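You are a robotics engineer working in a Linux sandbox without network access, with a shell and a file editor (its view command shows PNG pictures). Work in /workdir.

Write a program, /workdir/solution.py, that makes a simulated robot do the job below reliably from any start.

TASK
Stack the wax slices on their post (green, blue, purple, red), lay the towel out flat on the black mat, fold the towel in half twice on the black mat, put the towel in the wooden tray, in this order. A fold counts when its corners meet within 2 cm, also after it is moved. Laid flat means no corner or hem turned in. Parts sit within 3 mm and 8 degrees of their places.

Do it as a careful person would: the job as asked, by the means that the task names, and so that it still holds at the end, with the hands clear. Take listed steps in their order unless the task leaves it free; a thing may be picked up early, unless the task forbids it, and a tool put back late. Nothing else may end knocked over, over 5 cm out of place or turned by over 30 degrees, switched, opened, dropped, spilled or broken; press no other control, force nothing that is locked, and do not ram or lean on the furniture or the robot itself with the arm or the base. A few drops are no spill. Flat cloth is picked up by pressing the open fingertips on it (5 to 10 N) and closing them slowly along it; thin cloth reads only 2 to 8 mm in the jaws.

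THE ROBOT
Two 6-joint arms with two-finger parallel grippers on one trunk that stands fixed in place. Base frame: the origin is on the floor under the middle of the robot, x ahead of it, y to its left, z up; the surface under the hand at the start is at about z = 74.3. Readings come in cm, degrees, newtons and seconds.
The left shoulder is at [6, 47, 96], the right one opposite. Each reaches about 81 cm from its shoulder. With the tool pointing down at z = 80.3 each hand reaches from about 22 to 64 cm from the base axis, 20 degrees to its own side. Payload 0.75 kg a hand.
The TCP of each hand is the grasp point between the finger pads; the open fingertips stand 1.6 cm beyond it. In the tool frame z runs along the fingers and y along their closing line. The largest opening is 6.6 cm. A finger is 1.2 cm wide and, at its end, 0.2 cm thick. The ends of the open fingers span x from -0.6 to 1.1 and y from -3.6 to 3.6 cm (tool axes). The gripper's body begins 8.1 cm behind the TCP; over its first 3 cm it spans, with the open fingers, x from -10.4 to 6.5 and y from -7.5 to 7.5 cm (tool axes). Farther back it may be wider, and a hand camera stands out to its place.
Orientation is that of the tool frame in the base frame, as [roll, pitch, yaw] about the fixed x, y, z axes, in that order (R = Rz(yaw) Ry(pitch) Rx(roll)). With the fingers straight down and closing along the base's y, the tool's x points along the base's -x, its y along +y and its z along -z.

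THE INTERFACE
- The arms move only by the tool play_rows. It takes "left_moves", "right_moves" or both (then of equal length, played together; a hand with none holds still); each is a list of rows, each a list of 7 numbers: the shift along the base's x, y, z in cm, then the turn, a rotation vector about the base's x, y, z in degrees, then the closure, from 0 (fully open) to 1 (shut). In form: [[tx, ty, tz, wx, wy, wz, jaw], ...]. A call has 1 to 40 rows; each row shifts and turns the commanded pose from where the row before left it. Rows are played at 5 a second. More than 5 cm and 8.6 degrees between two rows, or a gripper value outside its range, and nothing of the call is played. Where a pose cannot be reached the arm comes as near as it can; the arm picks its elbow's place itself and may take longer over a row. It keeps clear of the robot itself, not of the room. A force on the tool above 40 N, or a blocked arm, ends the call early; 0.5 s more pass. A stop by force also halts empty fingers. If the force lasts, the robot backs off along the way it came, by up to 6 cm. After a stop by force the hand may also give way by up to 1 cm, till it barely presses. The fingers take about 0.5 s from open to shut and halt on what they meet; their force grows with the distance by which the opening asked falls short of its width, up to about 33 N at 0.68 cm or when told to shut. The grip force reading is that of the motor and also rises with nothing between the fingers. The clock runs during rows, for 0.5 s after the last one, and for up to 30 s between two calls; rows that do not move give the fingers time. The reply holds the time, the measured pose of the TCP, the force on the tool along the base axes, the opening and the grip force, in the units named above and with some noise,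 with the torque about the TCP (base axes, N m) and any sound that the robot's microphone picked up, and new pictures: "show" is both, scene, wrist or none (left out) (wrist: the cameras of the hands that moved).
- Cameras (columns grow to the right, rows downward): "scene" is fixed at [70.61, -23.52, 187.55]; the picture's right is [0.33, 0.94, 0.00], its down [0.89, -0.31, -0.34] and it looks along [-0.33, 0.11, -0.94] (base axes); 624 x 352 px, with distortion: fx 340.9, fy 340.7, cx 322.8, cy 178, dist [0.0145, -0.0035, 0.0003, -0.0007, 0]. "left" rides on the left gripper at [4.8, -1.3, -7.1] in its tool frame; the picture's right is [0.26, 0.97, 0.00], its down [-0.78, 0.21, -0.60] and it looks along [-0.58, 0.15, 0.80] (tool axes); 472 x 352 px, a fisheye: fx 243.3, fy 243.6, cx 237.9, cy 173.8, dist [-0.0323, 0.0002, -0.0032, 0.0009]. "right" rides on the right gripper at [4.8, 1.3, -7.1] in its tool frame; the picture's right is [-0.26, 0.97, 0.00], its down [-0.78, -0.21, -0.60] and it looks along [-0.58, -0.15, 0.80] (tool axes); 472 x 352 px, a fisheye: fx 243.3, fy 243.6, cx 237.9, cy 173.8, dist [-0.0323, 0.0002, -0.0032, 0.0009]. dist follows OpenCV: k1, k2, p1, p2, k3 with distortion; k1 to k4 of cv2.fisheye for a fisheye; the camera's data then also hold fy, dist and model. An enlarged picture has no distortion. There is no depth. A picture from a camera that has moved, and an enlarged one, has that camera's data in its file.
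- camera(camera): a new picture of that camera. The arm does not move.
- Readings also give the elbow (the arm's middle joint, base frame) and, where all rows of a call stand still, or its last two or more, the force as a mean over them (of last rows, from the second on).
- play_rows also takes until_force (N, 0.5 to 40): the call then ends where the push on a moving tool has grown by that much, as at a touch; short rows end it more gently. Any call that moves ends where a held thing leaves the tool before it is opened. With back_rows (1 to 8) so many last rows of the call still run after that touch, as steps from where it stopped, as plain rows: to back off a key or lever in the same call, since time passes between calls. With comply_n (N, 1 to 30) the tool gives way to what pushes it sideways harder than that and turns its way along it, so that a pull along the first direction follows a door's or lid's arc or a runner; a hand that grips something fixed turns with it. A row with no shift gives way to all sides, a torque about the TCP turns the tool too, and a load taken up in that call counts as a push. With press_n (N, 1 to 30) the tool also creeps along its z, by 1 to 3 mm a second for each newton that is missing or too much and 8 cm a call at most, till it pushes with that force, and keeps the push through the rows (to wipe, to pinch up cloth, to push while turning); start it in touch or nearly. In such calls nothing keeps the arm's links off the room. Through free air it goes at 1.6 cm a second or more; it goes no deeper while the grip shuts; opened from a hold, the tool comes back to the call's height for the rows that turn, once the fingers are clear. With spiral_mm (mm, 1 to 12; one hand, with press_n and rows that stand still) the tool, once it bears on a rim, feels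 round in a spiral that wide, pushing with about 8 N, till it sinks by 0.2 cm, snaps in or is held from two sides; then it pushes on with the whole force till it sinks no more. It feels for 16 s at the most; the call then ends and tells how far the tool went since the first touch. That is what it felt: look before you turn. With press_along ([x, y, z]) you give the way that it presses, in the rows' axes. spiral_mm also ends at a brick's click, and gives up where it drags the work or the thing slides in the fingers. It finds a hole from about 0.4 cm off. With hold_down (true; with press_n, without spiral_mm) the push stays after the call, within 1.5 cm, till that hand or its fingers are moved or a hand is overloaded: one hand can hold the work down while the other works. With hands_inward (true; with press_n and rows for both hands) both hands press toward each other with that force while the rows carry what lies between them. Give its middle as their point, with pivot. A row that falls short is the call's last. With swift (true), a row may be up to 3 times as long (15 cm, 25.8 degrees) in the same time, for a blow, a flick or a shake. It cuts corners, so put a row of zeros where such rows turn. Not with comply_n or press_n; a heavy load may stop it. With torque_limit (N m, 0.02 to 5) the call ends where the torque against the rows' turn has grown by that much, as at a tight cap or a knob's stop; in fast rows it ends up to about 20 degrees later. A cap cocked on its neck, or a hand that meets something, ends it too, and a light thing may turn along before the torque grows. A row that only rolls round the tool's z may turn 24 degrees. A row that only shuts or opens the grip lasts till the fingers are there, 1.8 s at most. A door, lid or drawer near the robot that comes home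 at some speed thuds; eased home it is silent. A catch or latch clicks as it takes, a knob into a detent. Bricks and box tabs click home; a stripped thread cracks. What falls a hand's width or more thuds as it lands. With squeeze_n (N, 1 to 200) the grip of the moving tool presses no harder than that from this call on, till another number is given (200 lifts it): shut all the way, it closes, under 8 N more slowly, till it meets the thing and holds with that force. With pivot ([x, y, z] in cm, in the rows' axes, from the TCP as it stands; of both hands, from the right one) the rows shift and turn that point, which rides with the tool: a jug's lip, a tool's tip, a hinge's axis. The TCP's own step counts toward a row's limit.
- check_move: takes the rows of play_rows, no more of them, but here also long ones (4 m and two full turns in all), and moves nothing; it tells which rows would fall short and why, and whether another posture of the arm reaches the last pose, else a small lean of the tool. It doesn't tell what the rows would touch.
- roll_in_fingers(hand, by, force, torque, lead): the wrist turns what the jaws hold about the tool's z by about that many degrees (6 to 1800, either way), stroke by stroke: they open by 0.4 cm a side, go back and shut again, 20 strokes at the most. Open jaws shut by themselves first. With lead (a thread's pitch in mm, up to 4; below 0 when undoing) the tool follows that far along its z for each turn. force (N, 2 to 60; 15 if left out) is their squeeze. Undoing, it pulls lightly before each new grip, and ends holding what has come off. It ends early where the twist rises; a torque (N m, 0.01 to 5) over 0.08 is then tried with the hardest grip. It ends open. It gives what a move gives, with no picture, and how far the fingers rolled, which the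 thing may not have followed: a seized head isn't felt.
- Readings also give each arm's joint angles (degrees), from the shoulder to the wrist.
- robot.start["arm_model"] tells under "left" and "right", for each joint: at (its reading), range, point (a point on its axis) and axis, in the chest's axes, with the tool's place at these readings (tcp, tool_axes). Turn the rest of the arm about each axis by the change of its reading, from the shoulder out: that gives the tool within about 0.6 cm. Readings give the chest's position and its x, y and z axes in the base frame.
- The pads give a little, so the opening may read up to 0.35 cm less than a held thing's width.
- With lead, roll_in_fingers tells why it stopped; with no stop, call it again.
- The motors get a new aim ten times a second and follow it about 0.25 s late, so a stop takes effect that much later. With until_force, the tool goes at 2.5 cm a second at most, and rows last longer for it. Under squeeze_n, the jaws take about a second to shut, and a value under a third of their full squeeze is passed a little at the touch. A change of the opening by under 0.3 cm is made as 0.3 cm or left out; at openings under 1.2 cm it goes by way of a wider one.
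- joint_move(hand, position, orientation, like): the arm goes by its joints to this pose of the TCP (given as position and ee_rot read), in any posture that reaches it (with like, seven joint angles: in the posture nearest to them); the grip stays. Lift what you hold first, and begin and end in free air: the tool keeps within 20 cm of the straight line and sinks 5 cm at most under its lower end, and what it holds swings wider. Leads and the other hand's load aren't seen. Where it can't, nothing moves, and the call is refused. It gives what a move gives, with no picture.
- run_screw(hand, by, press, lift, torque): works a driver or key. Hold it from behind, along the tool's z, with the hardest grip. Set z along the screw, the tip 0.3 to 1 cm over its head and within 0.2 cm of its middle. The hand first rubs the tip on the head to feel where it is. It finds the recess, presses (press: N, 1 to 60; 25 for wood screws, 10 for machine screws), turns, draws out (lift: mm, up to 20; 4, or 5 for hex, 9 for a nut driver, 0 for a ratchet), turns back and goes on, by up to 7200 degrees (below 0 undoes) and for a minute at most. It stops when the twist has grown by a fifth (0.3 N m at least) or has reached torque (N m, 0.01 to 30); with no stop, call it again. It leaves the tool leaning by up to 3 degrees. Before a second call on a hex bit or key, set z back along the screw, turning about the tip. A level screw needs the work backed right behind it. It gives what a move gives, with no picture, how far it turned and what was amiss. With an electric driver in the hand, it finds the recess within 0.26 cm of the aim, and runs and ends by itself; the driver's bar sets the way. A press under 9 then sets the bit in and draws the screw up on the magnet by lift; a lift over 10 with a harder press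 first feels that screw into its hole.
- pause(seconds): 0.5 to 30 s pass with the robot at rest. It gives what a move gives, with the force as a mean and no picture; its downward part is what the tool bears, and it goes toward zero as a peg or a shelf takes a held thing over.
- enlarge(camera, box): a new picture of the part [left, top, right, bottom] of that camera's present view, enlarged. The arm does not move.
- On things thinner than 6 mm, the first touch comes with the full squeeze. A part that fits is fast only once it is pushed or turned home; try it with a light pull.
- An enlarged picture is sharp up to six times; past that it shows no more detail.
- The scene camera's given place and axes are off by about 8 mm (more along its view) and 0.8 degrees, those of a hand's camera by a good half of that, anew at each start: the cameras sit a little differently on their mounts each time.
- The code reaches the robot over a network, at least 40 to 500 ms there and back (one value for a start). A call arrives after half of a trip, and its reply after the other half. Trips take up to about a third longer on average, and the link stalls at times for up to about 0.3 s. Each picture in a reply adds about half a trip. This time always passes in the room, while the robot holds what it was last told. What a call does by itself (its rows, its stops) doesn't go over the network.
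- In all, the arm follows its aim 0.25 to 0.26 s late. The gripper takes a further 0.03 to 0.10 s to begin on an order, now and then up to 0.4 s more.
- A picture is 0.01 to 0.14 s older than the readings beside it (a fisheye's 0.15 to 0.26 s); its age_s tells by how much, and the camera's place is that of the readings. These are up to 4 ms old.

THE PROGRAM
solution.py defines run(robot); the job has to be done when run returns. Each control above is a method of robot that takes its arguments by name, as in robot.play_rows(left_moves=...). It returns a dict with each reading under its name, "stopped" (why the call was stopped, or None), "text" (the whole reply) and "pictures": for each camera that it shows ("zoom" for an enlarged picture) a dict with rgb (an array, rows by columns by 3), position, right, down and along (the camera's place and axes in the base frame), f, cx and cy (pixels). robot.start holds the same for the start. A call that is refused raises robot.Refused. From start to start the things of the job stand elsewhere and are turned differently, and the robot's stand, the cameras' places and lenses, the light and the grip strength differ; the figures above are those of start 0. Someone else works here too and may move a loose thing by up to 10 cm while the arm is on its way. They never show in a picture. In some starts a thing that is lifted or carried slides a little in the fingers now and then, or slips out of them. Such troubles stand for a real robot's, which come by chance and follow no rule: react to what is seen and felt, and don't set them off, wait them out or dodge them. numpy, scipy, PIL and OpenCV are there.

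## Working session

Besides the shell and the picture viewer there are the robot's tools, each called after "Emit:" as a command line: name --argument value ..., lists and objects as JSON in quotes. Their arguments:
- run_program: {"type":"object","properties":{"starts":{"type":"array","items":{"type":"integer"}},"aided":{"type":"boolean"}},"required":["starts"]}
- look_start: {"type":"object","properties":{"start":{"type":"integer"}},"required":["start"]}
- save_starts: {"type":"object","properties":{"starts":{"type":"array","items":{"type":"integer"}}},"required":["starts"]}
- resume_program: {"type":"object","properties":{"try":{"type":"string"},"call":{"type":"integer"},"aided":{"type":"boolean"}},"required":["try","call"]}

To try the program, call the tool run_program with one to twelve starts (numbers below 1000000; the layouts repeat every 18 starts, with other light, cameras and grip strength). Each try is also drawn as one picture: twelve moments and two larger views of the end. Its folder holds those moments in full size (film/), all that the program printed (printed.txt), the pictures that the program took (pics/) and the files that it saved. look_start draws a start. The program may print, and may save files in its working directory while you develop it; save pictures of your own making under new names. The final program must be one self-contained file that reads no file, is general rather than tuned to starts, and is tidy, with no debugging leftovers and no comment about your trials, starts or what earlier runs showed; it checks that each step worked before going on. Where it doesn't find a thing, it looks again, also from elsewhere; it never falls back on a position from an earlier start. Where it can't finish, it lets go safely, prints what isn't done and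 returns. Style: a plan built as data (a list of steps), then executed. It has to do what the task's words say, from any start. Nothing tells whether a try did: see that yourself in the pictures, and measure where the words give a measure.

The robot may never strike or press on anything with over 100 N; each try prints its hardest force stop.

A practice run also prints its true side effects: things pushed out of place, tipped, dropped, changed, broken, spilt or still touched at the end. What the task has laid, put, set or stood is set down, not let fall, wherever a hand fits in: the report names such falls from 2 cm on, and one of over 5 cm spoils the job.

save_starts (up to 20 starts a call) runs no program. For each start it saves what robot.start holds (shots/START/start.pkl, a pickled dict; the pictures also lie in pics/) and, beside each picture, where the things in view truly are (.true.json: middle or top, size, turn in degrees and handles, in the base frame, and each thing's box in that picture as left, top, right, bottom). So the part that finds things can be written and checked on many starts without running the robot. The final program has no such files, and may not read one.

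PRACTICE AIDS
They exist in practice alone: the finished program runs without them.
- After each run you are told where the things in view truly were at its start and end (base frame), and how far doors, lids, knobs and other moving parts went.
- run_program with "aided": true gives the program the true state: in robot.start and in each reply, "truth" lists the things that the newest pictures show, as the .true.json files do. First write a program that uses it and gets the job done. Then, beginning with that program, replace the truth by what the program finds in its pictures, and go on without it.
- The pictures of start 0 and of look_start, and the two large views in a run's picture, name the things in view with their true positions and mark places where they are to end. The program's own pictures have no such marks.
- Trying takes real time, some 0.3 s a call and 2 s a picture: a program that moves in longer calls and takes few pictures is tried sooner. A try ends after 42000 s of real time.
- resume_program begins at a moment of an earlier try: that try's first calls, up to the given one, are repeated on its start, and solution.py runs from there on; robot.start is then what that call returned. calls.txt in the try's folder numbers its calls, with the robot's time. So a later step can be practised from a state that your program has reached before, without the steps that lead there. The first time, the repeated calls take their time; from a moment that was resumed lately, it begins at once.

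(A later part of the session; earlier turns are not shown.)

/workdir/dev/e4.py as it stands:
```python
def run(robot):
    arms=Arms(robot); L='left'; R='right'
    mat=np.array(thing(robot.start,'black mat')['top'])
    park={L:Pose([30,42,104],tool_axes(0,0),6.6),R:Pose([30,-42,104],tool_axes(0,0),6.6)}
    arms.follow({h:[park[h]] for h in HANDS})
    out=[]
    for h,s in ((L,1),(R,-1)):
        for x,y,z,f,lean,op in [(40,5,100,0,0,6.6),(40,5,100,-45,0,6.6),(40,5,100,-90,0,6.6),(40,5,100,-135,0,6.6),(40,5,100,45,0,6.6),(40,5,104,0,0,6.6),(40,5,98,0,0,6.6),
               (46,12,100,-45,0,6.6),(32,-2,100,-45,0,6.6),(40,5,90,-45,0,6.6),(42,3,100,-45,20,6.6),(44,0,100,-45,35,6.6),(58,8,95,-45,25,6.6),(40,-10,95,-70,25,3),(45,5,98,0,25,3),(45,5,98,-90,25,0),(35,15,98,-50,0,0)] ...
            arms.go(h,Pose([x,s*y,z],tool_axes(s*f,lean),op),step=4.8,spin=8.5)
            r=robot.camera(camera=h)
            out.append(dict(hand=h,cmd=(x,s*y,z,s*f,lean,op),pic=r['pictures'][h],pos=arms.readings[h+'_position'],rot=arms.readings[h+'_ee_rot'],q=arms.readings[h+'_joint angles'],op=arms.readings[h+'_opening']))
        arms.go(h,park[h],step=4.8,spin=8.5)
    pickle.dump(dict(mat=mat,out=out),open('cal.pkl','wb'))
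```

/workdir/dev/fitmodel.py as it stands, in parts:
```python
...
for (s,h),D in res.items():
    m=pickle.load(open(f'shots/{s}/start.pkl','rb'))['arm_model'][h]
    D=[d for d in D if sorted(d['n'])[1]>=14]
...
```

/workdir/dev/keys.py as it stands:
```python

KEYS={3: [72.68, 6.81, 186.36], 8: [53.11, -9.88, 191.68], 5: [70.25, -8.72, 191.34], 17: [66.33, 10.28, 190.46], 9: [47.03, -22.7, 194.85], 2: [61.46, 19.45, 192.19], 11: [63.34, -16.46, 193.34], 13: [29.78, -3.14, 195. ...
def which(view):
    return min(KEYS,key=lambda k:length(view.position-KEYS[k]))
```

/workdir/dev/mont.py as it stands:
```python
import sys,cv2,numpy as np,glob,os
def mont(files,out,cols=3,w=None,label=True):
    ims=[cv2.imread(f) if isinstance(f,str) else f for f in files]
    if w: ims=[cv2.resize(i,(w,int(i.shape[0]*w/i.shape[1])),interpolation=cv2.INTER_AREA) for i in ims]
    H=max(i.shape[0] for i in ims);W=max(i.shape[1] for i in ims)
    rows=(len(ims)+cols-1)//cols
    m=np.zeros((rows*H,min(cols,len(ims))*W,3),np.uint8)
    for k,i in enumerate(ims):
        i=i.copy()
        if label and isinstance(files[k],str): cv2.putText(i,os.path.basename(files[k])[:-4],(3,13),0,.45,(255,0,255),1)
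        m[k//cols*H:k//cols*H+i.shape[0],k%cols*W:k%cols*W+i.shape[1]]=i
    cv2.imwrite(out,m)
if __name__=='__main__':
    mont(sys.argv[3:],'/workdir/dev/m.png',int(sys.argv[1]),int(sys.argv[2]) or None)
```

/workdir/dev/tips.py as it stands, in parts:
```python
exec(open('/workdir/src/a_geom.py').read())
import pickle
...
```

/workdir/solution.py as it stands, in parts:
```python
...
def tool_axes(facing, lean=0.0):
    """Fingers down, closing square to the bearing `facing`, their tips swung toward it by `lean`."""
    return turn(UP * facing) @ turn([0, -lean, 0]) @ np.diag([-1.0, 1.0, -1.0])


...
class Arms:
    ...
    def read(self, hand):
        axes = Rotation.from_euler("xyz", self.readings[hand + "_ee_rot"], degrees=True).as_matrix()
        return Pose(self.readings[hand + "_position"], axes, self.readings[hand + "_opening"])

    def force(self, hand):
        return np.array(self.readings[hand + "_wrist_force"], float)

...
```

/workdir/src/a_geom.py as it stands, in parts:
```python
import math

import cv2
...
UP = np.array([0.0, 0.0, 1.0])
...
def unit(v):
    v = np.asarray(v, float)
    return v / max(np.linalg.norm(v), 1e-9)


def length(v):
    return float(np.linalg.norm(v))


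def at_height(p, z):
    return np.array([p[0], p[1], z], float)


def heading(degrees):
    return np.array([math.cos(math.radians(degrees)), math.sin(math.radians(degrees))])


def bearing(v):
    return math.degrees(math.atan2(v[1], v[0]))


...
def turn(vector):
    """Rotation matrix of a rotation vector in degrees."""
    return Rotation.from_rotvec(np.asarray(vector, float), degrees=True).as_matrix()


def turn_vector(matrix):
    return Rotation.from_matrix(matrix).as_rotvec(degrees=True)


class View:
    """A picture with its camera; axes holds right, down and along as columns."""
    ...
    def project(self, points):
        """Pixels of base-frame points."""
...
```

```bash
cd /workdir; python3 - <<'E'
s=open('src/a_geom.py').read()
s=s.replace("import math\n","import copy\nimport math\n")
s+='''
    def moved(self, change):
        """The same picture with its camera shifted (cm) and turned (degrees) by change[:3], change[3:]."""
        view = copy.copy(self)
        view.position, view.axes = self.position + change[:3], turn(change[3:]) @ self.axes
        return view


def sample(image, pixels):
    """Image values at a two-dimensional array of pixels; zero outside the image."""
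    return cv2.remap(image, np.asarray(pixels, np.float32), None, cv2.INTER_LINEAR)


class TopView:
    """A picture redrawn on a level plane: rows run along the base's x, columns along its y."""

    def __init__(self, view, low, high, z, cell):
        self.low, self.z, self.cell = np.array(low[:2], float), z, cell
        x, y = np.meshgrid(np.arange(low[0], high[0], cell), np.arange(low[1], high[1], cell), indexing="ij")
        self.xy = np.stack([x, y], -1)
        self.pixels = view.project(np.stack([x, y, np.full_like(x, z)], -1))
        self.rgb = sample(view.rgb, self.pixels)
        self.seen = sample(np.ones(view.rgb.shape[:2], np.float32), self.pixels) > 0.99


class Rectangle:
    """A level rectangle; size[0] is measured along the bearing `yaw`."""

    def __init__(self, middle, size, yaw):
        self.middle, self.size, self.yaw = np.array(middle[:2], float), np.array(size, float), yaw
        self.axes = np.array([heading(yaw), heading(yaw + 90)])
        self.corners = self.point(np.array([[-1, -1], [1, -1], [1, 1], [-1, 1]]) * self.size / 2)

    def point(self, local):
        return self.middle + np.asarray(local, float) @ self.axes

    def local(self, points):
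        return (np.asarray(points, float)[..., :2] - self.middle) @ self.axes.T

    def outside(self, points):
        """How far points lie outside the rectangle; below zero inside."""
        return (np.abs(self.local(points)) - self.size / 2).max(-1)
'''
open('src/a_geom.py','w').write(s)
E
cat > src/b_arms.py <<'E'


# ---------------------------------------------------------------- arms

FULL_OPENING = 6.6
FINGERTIPS = np.array([0.3, 0.0, 1.6])      # the middle between the fingertips, in the tool frame
MAX_ROWS = 40


def tool_axes(facing, lean=0.0):
    """Fingers down, closing square to the bearing `facing`, their tips swung toward it by `lean`."""
    return turn(UP * facing) @ turn([0, -lean, 0]) @ np.diag([-1.0, 1.0, -1.0])


class Pose:
    """Place of the middle between the fingertips, axes of the tool and opening of the jaws."""

    def __init__(self, place, axes, opening):
        self.place, self.axes, self.opening = np.array(place, float), axes, opening

    @property
    def tcp(self):
        return self.place - self.axes @ FINGERTIPS

    @property
    def facing(self):
        return bearing(self.axes[:, 1]) - 90

    def but(self, place=None, axes=None, opening=None, shift=(0, 0, 0)):
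        return Pose((self.place if place is None else np.array(place, float)) + shift,
                    self.axes if axes is None else axes,
                    self.opening if opening is None else opening)

    def moved(self, change):
        return self.but(shift=change[:3], axes=turn(change[3:]) @ self.axes)

    def change_from(self, other):
        return np.r_[self.place - other.place, turn_vector(self.axes @ other.axes.T)]


class Arm:
    """One arm: its build, the errors of its readings, and what it was last told."""

    def __init__(self, name, start):
        self.name, self.side = name, 1 if name == "left" else -1
        model = start["arm_model"][name]
        points = np.array(model["point"], float)
        self.shoulder = points[1] + start["chest position"]
        self.upper, self.fore = length(points[3] - points[1]), length(points[5] - points[3])
        self.tool = length(model["tcp"] - points[5])
        self.joint_errors, self.camera_error = np.zeros(6), np.zeros(3)
        self.update(start)
        camera = View(start["pictures"][name])
        self.camera_place = (camera.position - self.reading.place) @ self.reading.axes
        self.camera_axes = self.reading.axes.T @ camera.axes
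        self.command = self.reading.but(opening=FULL_OPENING)

    def update(self, reply):
        axes = Rotation.from_euler("xyz", reply[self.name + "_ee_rot"], degrees=True).as_matrix()
        self.reading = Pose(reply[self.name + "_position"] + axes @ FINGERTIPS, axes,
                            reply[self.name + "_opening"])
        self.force = np.array(reply[self.name + "_wrist_force"], float)

    @property
    def pose(self):
        """Where the fingertips are."""
        return self.to_true(self.reading)

    @property
    def aim(self):
        """Where the fingertips were told to be."""
        return self.to_true(self.command)

    def to_true(self, pose):
        return pose.moved(self.jacobian(pose) @ self.joint_errors)

    def to_reading(self, pose):
        guess = pose.moved(-self.jacobian(pose) @ self.joint_errors)
        return pose.moved(-self.jacobian(guess) @ self.joint_errors)

    def outward(self, place):
        """Bearing from the shoulder to a place."""
        return bearing(np.asarray(place[:2]) - self.shoulder[:2])

    def wrist(self, pose):
        return pose.tcp - self.tool * pose.axes[:, 2]

    def spare_reach(self, pose):
        """How much farther from the shoulder the wrist could go at its height."""
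        reach = self.wrist(pose) - self.shoulder
        lowest = math.radians(10)
        if reach[2] > (self.upper + self.fore) * math.sin(lowest):
            limit = math.sqrt(max((self.upper + self.fore) ** 2 - reach[2] ** 2, 0))
        else:
            drop = self.upper * math.sin(lowest) - reach[2]
            limit = self.upper * math.cos(lowest) + math.sqrt(max(self.fore ** 2 - drop ** 2, 0))
        return limit - length(reach[:2])

    def reaching(self, place, opening, facing=None, lean=0.0, most=90.0, spare=2.5):
        """The pose at a place with the least lean, from `lean` up, that the arm reaches with ease."""
        facing = self.outward(place) if facing is None else facing
        poses = [Pose(place, tool_axes(facing, a), opening) for a in np.arange(lean, max(most, lean) + 1, 2.0)]
        return next((pose for pose in poses if self.spare_reach(pose) >= spare),
                    max(poses, key=self.spare_reach))

    def jacobian(self, pose):
        """Shift (cm) and turn (degrees) of the fingertips for one degree of each joint."""
        wrist = self.wrist(pose)
        reach = wrist - self.shoulder
        out, span = unit(at_height(reach, 0)), length(reach)
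        spread = (self.upper ** 2 + span ** 2 - self.fore ** 2) / (2 * self.upper * span)
        rise = math.asin(reach[2] / span) + math.acos(np.clip(spread, -1, 1))
        elbow = self.shoulder + self.upper * (math.cos(rise) * out + math.sin(rise) * UP)
        across, forearm, along = np.cross(UP, out), unit(wrist - elbow), pose.axes[:, 2]
        axes = np.array([UP, across, across, forearm, unit(np.cross(forearm, along) + 0.05 * across), along])
        points = np.array([self.shoulder, self.shoulder, elbow, wrist, wrist, wrist])
        return np.vstack([np.radians(np.cross(axes, pose.place - points)).T, axes.T])

    def reading_at(self, view):
        """The reading of the fingertips that belongs to an uncorrected picture of the hand's camera."""
        axes = view.axes @ self.camera_axes.T
        return Pose(view.position - axes @ self.camera_place, axes, self.reading.opening)

    def camera_at(self, view, pose):
        """A picture with its camera put where it is when the fingertips have the given pose."""
        view = copy.copy(view)
        view.position = pose.place + pose.axes @ (self.camera_place + self.camera_error)
        view.axes = pose.axes @ self.camera_axes
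        return view


class Rig:
    """The robot: plays waypoints as rows and takes pictures with corrected cameras."""

    def __init__(self, robot):
        self.robot = robot
        self.arms = self.left, self.right = Arm("left", robot.start), Arm("right", robot.start)
        self.lenses = {name: View(picture) for name, picture in robot.start["pictures"].items()}
        self.scene_error = np.zeros(6)

    def follow(self, paths, step=4.0, spin=7.5, grip=7.0, **options):
        """Moves arms through equally long lists of poses; returns why it stopped early, or None."""
        tracks = {arm: [arm.aim] for arm in paths}
        for goals in zip(*paths.values()):
            legs = [(track, track[-1], goal, goal.change_from(track[-1]))
                    for track, goal in zip(tracks.values(), goals)]
            count = math.ceil(max(max(length(d[:3]) / step, length(d[3:]) / spin,
                                      abs(b.opening - a.opening) / grip, 1) for _, a, b, d in legs) - 0.01)
            for track, a, b, d in legs:
                track += [a.moved(s * d).but(opening=a.opening + s * (b.opening - a.opening))
                          for s in np.arange(1, count + 1) / count]
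        for first in range(1, len(track), MAX_ROWS):
            stopped = self.play({arm: [arm.to_reading(pose) for pose in track[first:first + MAX_ROWS]]
                                 for arm, track in tracks.items()}, **options)
            if stopped:
                return stopped
        return None

    def go(self, arm, *poses, **options):
        return self.follow({arm: poses}, **options)

    def play(self, commands, **options):
        rows = {}
        for arm, poses in commands.items():
            rows[arm.name + "_moves"] = [
                [*map(float, b.tcp - a.tcp), *map(float, b.change_from(a)[3:]),
                 float(np.clip(1 - b.opening / FULL_OPENING, 0, 1))]
                for a, b in zip([arm.command, *poses], poses)]
        reply = self.robot.play_rows(**rows, **options)
        self.reply = reply
        stopped = reply["stopped"] or ("out of reach" if "out of reach" in reply["text"] else None)
        for arm in self.arms:
            arm.update(reply)
        for arm, poses in commands.items():
            arm.command = arm.reading.but(opening=poses[-1].opening) if stopped else poses[-1]
        return stopped

    def look(self, arm=None, at=None):
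        """A picture of an arm's camera or the scene camera, enlarged round the points `at` if given."""
        name = arm.name if arm else "scene"
        if at is None:
            view = View(self.robot.camera(camera=name)["pictures"][name])
        else:
            lens = self.lenses[name]
            lens = arm.camera_at(lens, arm.pose) if arm else lens.moved(self.scene_error)
            pixels, size = lens.project(np.reshape(at, (-1, 3))), np.array(lens.rgb.shape[1::-1])
            low = np.clip(pixels.min(0), 0, size - 40)
            box = [*map(int, low), *map(int, np.clip(pixels.max(0), low + 40, size))]
            view = View(self.robot.enlarge(camera=name, box=box)["pictures"]["zoom"])
        if arm is None:
            return view.moved(self.scene_error)
        arm.reading = arm.reading_at(view)
        return arm.camera_at(view, arm.pose)
E
cat > src/c_calib.py <<'E'


# ---------------------------------------------------------------- the mat and the calibration on it

MAT_TOP = 74.3
TABLE_TOP = 74.0
MAT_SIZE = (43.6, 44.6)
FINGER_APEXES = np.array([[0.5, -3.35, 0.0], [0.5, 3.35, 0.0]])     # from FINGERTIPS, jaws open


class Failure(Exception):
    """A step cannot be finished."""


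def brightness(rgb):
    return rgb.astype(np.float32).mean(-1)


def find_mat(view):
    """The dark rectangle of the mat's size that has bright table along all its edges, or None."""
    cell, band = 0.5, 1.5
    top = TopView(view, (0, -70), (110, 70), MAT_TOP, cell)
    shade = np.log(brightness(top.rgb) + 10)
    grid = np.stack(np.meshgrid(*[np.arange(-70, 71) * cell] * 2, indexing="ij"), -1)
    best, mat = 0.25, None
    for yaw in range(-42, 45, 3):
        shape = Rectangle((0, 0), MAT_SIZE, yaw)
        away, local = shape.outside(grid), shape.local(grid) / MAT_SIZE
        contrasts = []
        for normal in ([1, 0], [-1, 0], [0, 1], [0, -1]):
            edge = (local @ normal >= np.abs(local).max(-1)) & (np.abs(away) < band)
            outer, inner = edge & (away > 0), edge & (away <= 0)
            kernel = np.float32(outer / outer.sum() - inner / inner.sum())
            contrasts.append(np.minimum(cv2.filter2D(shade, -1, kernel), 0.8))
        score = (np.mean(contrasts, 0) + np.sort(contrasts, 0)[1]) / 2
        if score.max() > best:
            best, mat = score.max(), Rectangle(top.xy.reshape(-1, 2)[score.argmax()], MAT_SIZE, yaw)
    return mat


def align_with_mat(view, mat, reaches, doubt):
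    """The change of a camera's pose that lays the mat's edges onto its picture, or None."""
    grey = brightness(view.rgb)
    spots = np.linspace(0.03, 0.97, 60)[:, None]
    ends = list(zip(mat.corners, np.roll(mat.corners, -1, 0)))
    points = np.array([at_height(p, MAT_TOP) for a, b in ends for p in a + spots * (b - a)])
    along = np.repeat([at_height(unit(b - a), 0) for a, b in ends], len(spots), 0)
    inside = [[at_height(mat.point((x, y)), MAT_TOP) for x in range(-15, 16, 2)] for y in range(-15, 16, 2)]
    black = max(np.percentile(sample(grey, view.project(inside)), 75), 5)
    change = np.zeros(6)
    for reach in reaches:
        now = view.moved(change)
        pixels = now.project(points)
        normal = (now.project(points + 0.1 * along) - pixels)[:, ::-1] * [-1, 1]
        normal /= np.maximum(np.linalg.norm(normal, axis=1, keepdims=True), 1e-9)
        steps = np.arange(-reach, reach + 0.1, 0.25)

        def shade(offset):
            return sample(grey, pixels[:, None] + (steps + offset)[:, None] * normal[:, None]) / black

        is_edge = (np.abs(shade(-2.5) - 1) < 0.35) & (np.abs(shade(-6) - 1) < 0.35) & (shade(2.5) > 1.45)
        rise = (shade(0.75) - shade(-0.75)) * is_edge
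        good = rise.max(1) > 0.15
        found = (pixels + steps[rise.argmax(1), None] * normal)[good]

        def misfit(x):
            return np.r_[((view.moved(x).project(points[good]) - found) * normal[good]).sum(1),
                         0.4 * x / np.repeat(doubt, 3)]

        change = least_squares(misfit, change, loss="cauchy", f_scale=max(reach / 10, 0.4)).x
    fitting = np.flatnonzero(good)[np.abs(misfit(change)[:-6]) < 0.7]
    return change if np.sort(np.bincount(fitting // len(spots), minlength=4))[1] >= 12 else None


def camera_error_from_fingers(view, pose):
    """How far a hand's camera sits off its given place, from the open fingertips seen against the mat."""
    apexes = pose.place + FINGER_APEXES @ pose.axes.T
    grey = cv2.GaussianBlur(brightness(view.rgb), (0, 0), 0.8)
    window = np.stack(np.meshgrid(np.arange(-40, 40, 0.25), np.arange(-45, 55, 0.25)), -1)
    found = []
    for pixel in view.project(apexes):
        patch = sample(grey, pixel + window)
        blobs, _ = ndimage.label(patch < 0.72 * np.median(patch[:160]))
        from_below = np.bincount(blobs[-20:].ravel(), minlength=2)[1:]
        finger = (pixel + window)[blobs == from_below.argmax() + 1]
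        if from_below.max() == 0:
            return None
        found.append(finger[finger[:, 1] <= finger[:, 1].min() + 0.5].mean(0) - [0, 1])
    fit = least_squares(lambda x: (view.project(apexes - pose.axes @ x) - found).ravel(), np.zeros(3))
    return fit.x if np.abs(fit.fun).max() < 1.5 and length(fit.x) < 2.2 else None


def fit_joint_errors(mat, sightings):
    """Sets the arms' joint errors from (arm, reading, pose seen) triples; returns the mat as they see it."""
    arms = list(dict.fromkeys(arm for arm, _, _ in sightings))

    def misfit(x):
        shift, spin, errors = at_height(x, 0), x[2] * UP, x[3:].reshape(-1, 6)
        rows = [x[:3] / [1.5, 1.5, 0.7], (errors / [1.0, 0.7, 1.0, 3.0, 2.0, 2.5]).ravel()]
        for arm, reading, seen in sightings:
            lever = seen.place - at_height(mat.middle, 0)
            error = seen.change_from(reading) + np.r_[shift + np.cross(np.radians(spin), lever), spin]
            rows.append((arm.jacobian(reading) @ errors[arms.index(arm)] - error) / np.repeat([0.3, 0.6], 3))
        return np.concatenate(rows)

    x = least_squares(misfit, np.zeros(3 + 6 * len(arms)), loss="soft_l1", f_scale=2.0).x
    for arm, errors in zip(arms, x[3:].reshape(-1, 6)):
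        arm.joint_errors = errors
    return Rectangle(mat.middle + x[:2], MAT_SIZE, mat.yaw + x[2])


def rest_pose(arm):
    """Beside the table's near edge, out of the scene camera's way."""
    return Pose(arm.shoulder + [24, arm.side * 14, 6], tool_axes(arm.side * 20), FULL_OPENING)


def calibrate(rig):
    """Finds the mat, and on it the errors of the cameras and the joints."""
    rig.follow({arm: [rest_pose(arm)] for arm in rig.arms})
    scene = rig.look()
    mat = find_mat(scene)
    if mat is None:
        raise Failure("the black mat is not to be seen")
    sightings = []
    for arm in rig.arms:
        out = heading(arm.outward(mat.middle))
        shots = []
        for back, height, lean, swing in ((12, 25, 0, 0), (9, 20, 20, 15), (17, 15, 0, -10), (19, 24, 0, 10)):
            place = at_height(mat.middle - back * out, MAT_TOP + height)
            paths = {other: [rest_pose(other)] for other in rig.arms}
            paths[arm] = [arm.reaching(place, FULL_OPENING, bearing(out) + swing, lean)]
            rig.follow({a: [p[0].but(shift=2 * UP), p[0], p[0], p[0]] for a, p in paths.items()})
            shots.append((rig.look(arm), arm.reading))
        errors = [e for e in (camera_error_from_fingers(*shot) for shot in shots) if e is not None]
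        print("camera errors", np.array(errors))
        if errors:
            arm.camera_error = np.median(errors, 0)
        for view, reading in shots:
            view = arm.camera_at(view, reading)
            change = align_with_mat(view, mat, (40, 25, 12, 5, 3), (1.5, 6.0))
            if change is not None:
                view = view.moved(change)
                seen = arm.reading_at(view)
                sightings.append((arm, reading, seen.but(shift=-seen.axes @ arm.camera_error)))
    mat0 = mat
    mat = fit_joint_errors(mat, sightings)
    for arm, reading, seen in sightings:
        print(arm.name, seen.change_from(reading), seen.but(place=at_height(mat.point(mat0.local(seen.place)), seen.place[2])).change_from(arm.to_true(reading)))
    change = align_with_mat(scene, mat, (12, 5, 3), (0.7, 0.5))
    print("mat", mat0.middle, mat.middle, mat.yaw, change, [a.joint_errors for a in rig.arms])
    if change is not None:
        rig.scene_error = change
    return mat
E
cat > dev/dbg.py <<'E'


import time, builtins, pickle
np.set_printoptions(precision=2, suppress=True, linewidth=200)
_log=open('log.txt','w'); _t0=time.time(); _rec=open('rec.pkl','wb'); _n=[0]; TRUTH={}
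def print(*a,**k):
    builtins.print(*a,**k,file=_log,flush=True)
class Spy:
    def __init__(s,robot): s._r=robot; s.start=robot.start; s.Refused=robot.Refused; s.calls=0; s.note(robot.start)
    def note(s,r):
        rings=[o for o in r.get('truth') or [] if 'slice' in o['name']]
        if rings: TRUTH['rings']=rings
        for o in r.get('truth') or []: TRUTH[o['name']]=o
    def __getattr__(s,name):
        def call(**k):
            r=getattr(s._r,name)(**k); s.calls+=1; s.note(r); return r
        return call
_play=Rig.play
def play(self,commands,**o):
    before={a.name:(a.command.__dict__,a.reading.__dict__) for a in commands}
    s=_play(self,commands,**o); r=self.reply
    extra=[l for l in r['text'].split('\n') if not l.startswith(('left_','right_','chest','time_s','left joints','right joints'))]
    for a,p in commands.items():
        print(f"  #{self.robot.calls} t={r['time_s']} rt={time.time()-_t0:.0f} {a.name[0]} n={len(p)} at {a.pose.place} f={a.pose.facing:.0f} l={math.degrees(math.acos(-a.pose.axes[2,2])):.0f} err {a.reading.change_from(p[-1])} F {a.force} op {a.reading.opening} gf {r[a.name+'_gripper_force']}",o or '',extra or '')
        pickle.dump(dict(kind='move',arm=a.name,before=before[a.name],cmds=[q.__dict__ for q in p],read=a.reading.__dict__,opts=o,stopped=s,force=a.force,q=r[a.name+'_joint angles']),_rec)
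    return s
Rig.play=play
_look=Rig.look
def look(self,arm=None,at=None):
    v=_look(self,arm,at); _n[0]+=1
    d=dict(v.__dict__); d['rgb']=cv2.imencode('.png',v.rgb[...,::-1])[1]
    t=TRUTH.get('towel',{})
    print(f"  #{self.robot.calls} view {_n[0]}",arm.name if arm else 'scene',t.get('own_corners',''),t.get('lies_open',''),t.get('top_z',''))
    import inspect
    pickle.dump(dict(kind='view',n=_n[0],arm=arm and arm.name,view=d,pose=arm and arm.pose.__dict__,truth=copy.deepcopy(TRUTH),by=[f.function for f in inspect.stack(0)[1:4]]),_rec); _rec.flush()
    return v
Rig.look=look
E
cat > dev/lib.py <<'E'
import glob,pickle,sys,os
for _f in sorted(glob.glob('/workdir/src/*.py')): exec(compile(open(_f).read(),_f,'exec'))
from mont import mont
np.set_printoptions(precision=2,suppress=True,linewidth=170)
def records(run,kind):
    out=[]
    with open(run+'/rec.pkl','rb') as f:
        while True:
            try: r=pickle.load(f)
            except Exception: break
            if r['kind']!=kind: continue
            if kind=='view':
                v=View.__new__(View); v.__dict__=r['view']; v.rgb=np.ascontiguousarray(cv2.imdecode(v.rgb,1)[...,::-1]); r['view']=v
                if r['pose']: r['pose']=Pose(**r['pose'])
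            out.append(r)
    return out
def runs(n): return sorted(glob.glob(f'/workdir/runs/{int(n):03d}_*'),key=lambda s:int(''.join(c for c in s.split('start')[-1].split('_')[0] if c.isdigit()) or 0))
def tag(img,text):
    img=np.ascontiguousarray(img[...,::-1]); cv2.putText(img,text,(3,20),0,.7,(255,0,255),2); return img
E
cat > dev/show.py <<'E'
from lib import *
# show.py batch starts(all|a,b) views(a,b|a-b|fn:name[:index]) cols width
R=runs(sys.argv[1])
if sys.argv[2]!='all': R=[r for r in R if r.split('start')[-1] in sys.argv[2].split(',')]
F=[]
for r in R:
    V=records(r,'view');S=[]
    for t in sys.argv[3].split(','):
        if t.startswith('fn:'):
            p=t.split(':');W=[v for v in V if p[1] in v['by'] or p[1]==(v['arm'] or 'scene')]
            S+=W if len(p)<3 else W[int(p[2]):][:1]
        elif '-' in t[1:]: a,b=map(int,t.split('-'));S+=[v for v in V if a<=v['n']<=b]
        elif int(t)<0: S+=V[int(t):][:1]
        else: S+=[v for v in V if v['n']==int(t)]
    w=int(sys.argv[5])
    for v in S:
        im=v['view'].rgb;s=min(w/im.shape[1],(w*float(sys.argv[6]) if len(sys.argv)>6 else 1e9)/im.shape[0])
        F.append(tag(cv2.resize(im,None,fx=s,fy=s,interpolation=cv2.INTER_AREA),f"{r.split('start')[-1]}:{v['n']}"))
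mont(F,'/workdir/dev/m.png',int(sys.argv[4]))
E
cat > dev/t_mat.py <<'E'
from lib import *
import json,time
for i in range(18):
    d=pickle.load(open(f'shots/{i}/start.pkl','rb'));v=View(d['pictures']['scene'])
    t=[o for o in json.load(open(f'shots/{i}/pics/000_scene.true.json'))['things'] if o['name']=='black mat'][0]
    t0=time.time();m=find_mat(v)
    print(i,m.middle-t['top'][:2],m.yaw,align_with_mat(v,Rectangle(t['top'],MAT_SIZE,0),(12,5,3),(.7,.5)),round(time.time()-t0,1))
E
python3 dev/t_mat.py
```

```text
0 [-0.5  0.5] 0 [ 0.   -0.1  -0.68 -0.16 -0.23 -0.35] 0.7
1 [0.  0.5] 0 [-0.24 -0.17 -1.33 -0.16 -0.08 -0.69] 0.7
2 [-1.   0.5] 0 [ 0.51 -0.93 -0.42  0.27 -0.16  0.05] 0.7
3 [1.5 0.5] 0 [-0.18 -0.28 -1.38 -0.25  0.85 -0.1 ] 0.7
4 [-1.5 -1.5] 0 [-0.02  0.27  0.6   0.44 -0.65 -0.16] 0.7
5 [-0.5 -0.5] 0 [ 0.39  0.17 -1.89  0.17  0.16 -0.21] 0.7
6 [-0.5 -0.5] 0 [ 0.14 -0.13 -0.51  0.22 -0.24  0.17] 0.7
7 [2.5 0.5] 0 [-0.38  0.06 -0.94 -0.27  1.   -0.24] 0.6
8 [ 0.5 -1. ] 0 [ 0.21 -0.02 -2.29  0.53  0.43  0.06] 0.6
9 [-0.5 -1. ] 3 [-0.17  0.27 -2.25  0.42 -0.07 -1.43] 0.7
10 [0.5 0. ] 0 [-0.47 -0.17 -1.22  0.07  0.07 -0.42] 0.7
11 [1.5 0. ] 0 [-0.63  0.31 -2.05 -0.08  0.36  0.3 ] 0.7
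12 [0.  0.5] 0 [ 0.08 -0.6  -2.84 -0.    0.03  0.16] 0.7
13 [-0.5  1. ] 0 [ 0.98 -0.22 -1.88 -0.22 -0.03 -0.02] 0.6
14 [0. 0.] 0 [ 0.78  0.54 -0.1  -0.    0.23  0.7 ] 0.6
15 [1. 0.] 0 [-0.35  0.1  -0.78  0.03  0.3   0.39] 0.7
16 [0. 0.] 0 [-0.77 -0.13 -1.11  0.16 -0.39  0.48] 0.6
17 [ 1. -1.] 0 [-0.62 -0.16 -1.23  0.45  0.27 -0.23] 0.6
```

```bash
cd /workdir; sed -i 's/MAT_SIZE = (43.6, 44.6)/MAT_SIZE = (44.0, 45.0)/' src/c_calib.py
cat > dev/build.sh <<'E'
#!/bin/bash
cd /workdir; cat src/*.py dev/dbg.py dev/keys.py "$@" > solution.py; python3 -m py_compile solution.py; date
E
chmod +x dev/build.sh
cat > dev/e5.py <<'E'
def mat_view(rig,mat):
    return rig.look(at=[at_height(c,MAT_TOP) for c in mat.corners])
def own(): return np.array(TRUTH['towel']['own_corners'])
def pinch(rig,arm,spot,facing,op,z=MAT_TOP,high=7,look=True):
    p=arm.reaching(at_height(spot,z+0.2),op,facing,most=38)
    rig.go(arm,p.but(shift=high*UP),p.but(shift=4*UP))
    if look: rig.look(arm)
    b=at_height(arm.aim.place-arm.pose.place,0)
    rig.go(arm,p.but(shift=b*.7),step=1.5)
    rig.go(arm,arm.aim.but(opening=0,shift=arm.aim.axes[:,0]*0.0),grip=.6,press_n=7)
    if look: rig.look(arm)
    arm.command=arm.command.but(place=at_height(arm.command.place,arm.reading.place[2]-.7))
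    s=rig.go(arm,arm.aim.but(shift=5*UP),step=1.5)
    return not s and arm.reading.opening>.05
def run(robot):
    robot=Spy(robot); rig=Rig(robot); L,R=rig.arms; n=which(rig.lenses['scene'])
    mat=calibrate(rig); print('true mat',TRUTH['black mat']['top'])
    rig.go(R,rest_pose(R))
    for k in range(3):
        rig.look(at=[at_height(np.array(TRUTH['towel']['centre'])+[a,b,0],77) for a in (-14,14) for b in (-14,14)])
        c=own();mid=np.array(TRUTH['towel']['centre']);d=unit(at_height(mid-c[0],0))
        if pinch(rig,L,c[0]+(2.8 if n%2 else 2.3)*d,bearing(d),3.4 if n%2 else 3.0,high=12): break
    else: return
    near=mat.middle[0]-22; y0=mat.middle[1]/2
    A=L.reaching([near+9,-15+(near-26.5)*.4,120],0,lean=40)
    if rig.go(L,L.reaching(at_height(mid,98),0,lean=20),L.reaching(at_height(mid,125),0,lean=60),L.reaching([50,10,124],0,lean=60),A,A,A,
           L.reaching([near+20-(near-26.5)*.5,17+(near-26.5)*.4,96],0,lean=30),step=3.5): return
    mat_view(rig,mat); c=own(); d=unit(at_height(L.pose.place-c[2],0))
    f=bearing(d) if n%4<2 else bearing(d)-90
    if not pinch(rig,R,c[2]+(3 if n%4<2 else 2.2)*d,f,3.4,high=9): 
        rig.go(R,rest_pose(R));mat_view(rig,mat);return
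    w=18 if n%3 else 16.5
    def both(x,z,w,lean): return {a:[a.reaching([x,y0+a.side*w,z],0,-a.side*70,lean)] for a in rig.arms}
    def chain(*W): return {a:sum((w[a] for w in W),[]) for a in rig.arms}
    if rig.follow(chain(both(near+8,100,w-2,30),both(near+2,101,w,30))): return
    mat_view(rig,mat)
    rig.follow(chain(both(near+14,88,w,30),both(min(near+29,60),77.5,w,30)),step=3)
    rig.go(L,L.aim.but(opening=4,shift=.5*UP),L.aim.but(opening=4,shift=12*UP),rest_pose(L))
    mat_view(rig,mat); c=own(); mid=np.array(TRUTH['towel']['centre']); d=unit(at_height(mid-c[1],0))
    if not pinch(rig,L,c[1]+3*d,bearing(d),3.4,high=12): 
        rig.go(L,rest_pose(L));mat_view(rig,mat);return
    y0=np.clip(0,mat.middle[1]-3,mat.middle[1]+3); w=15
    if rig.follow(chain(both(near+20,100,w-1,30),both(near+2,104,w,30))): return
    mat_view(rig,mat)
    rig.follow(chain(both(near+14,89,w,30),both(min(near+30,62),77,w,30)),step=3)
    rig.follow({a:[a.aim.but(opening=4,shift=.5*UP),a.aim.but(opening=4,shift=12*UP),rest_pose(a)] for a in rig.arms})
    mat_view(rig,mat)
E
dev/build.sh dev/e5.py
```

```text
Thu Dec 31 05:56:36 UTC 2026
```

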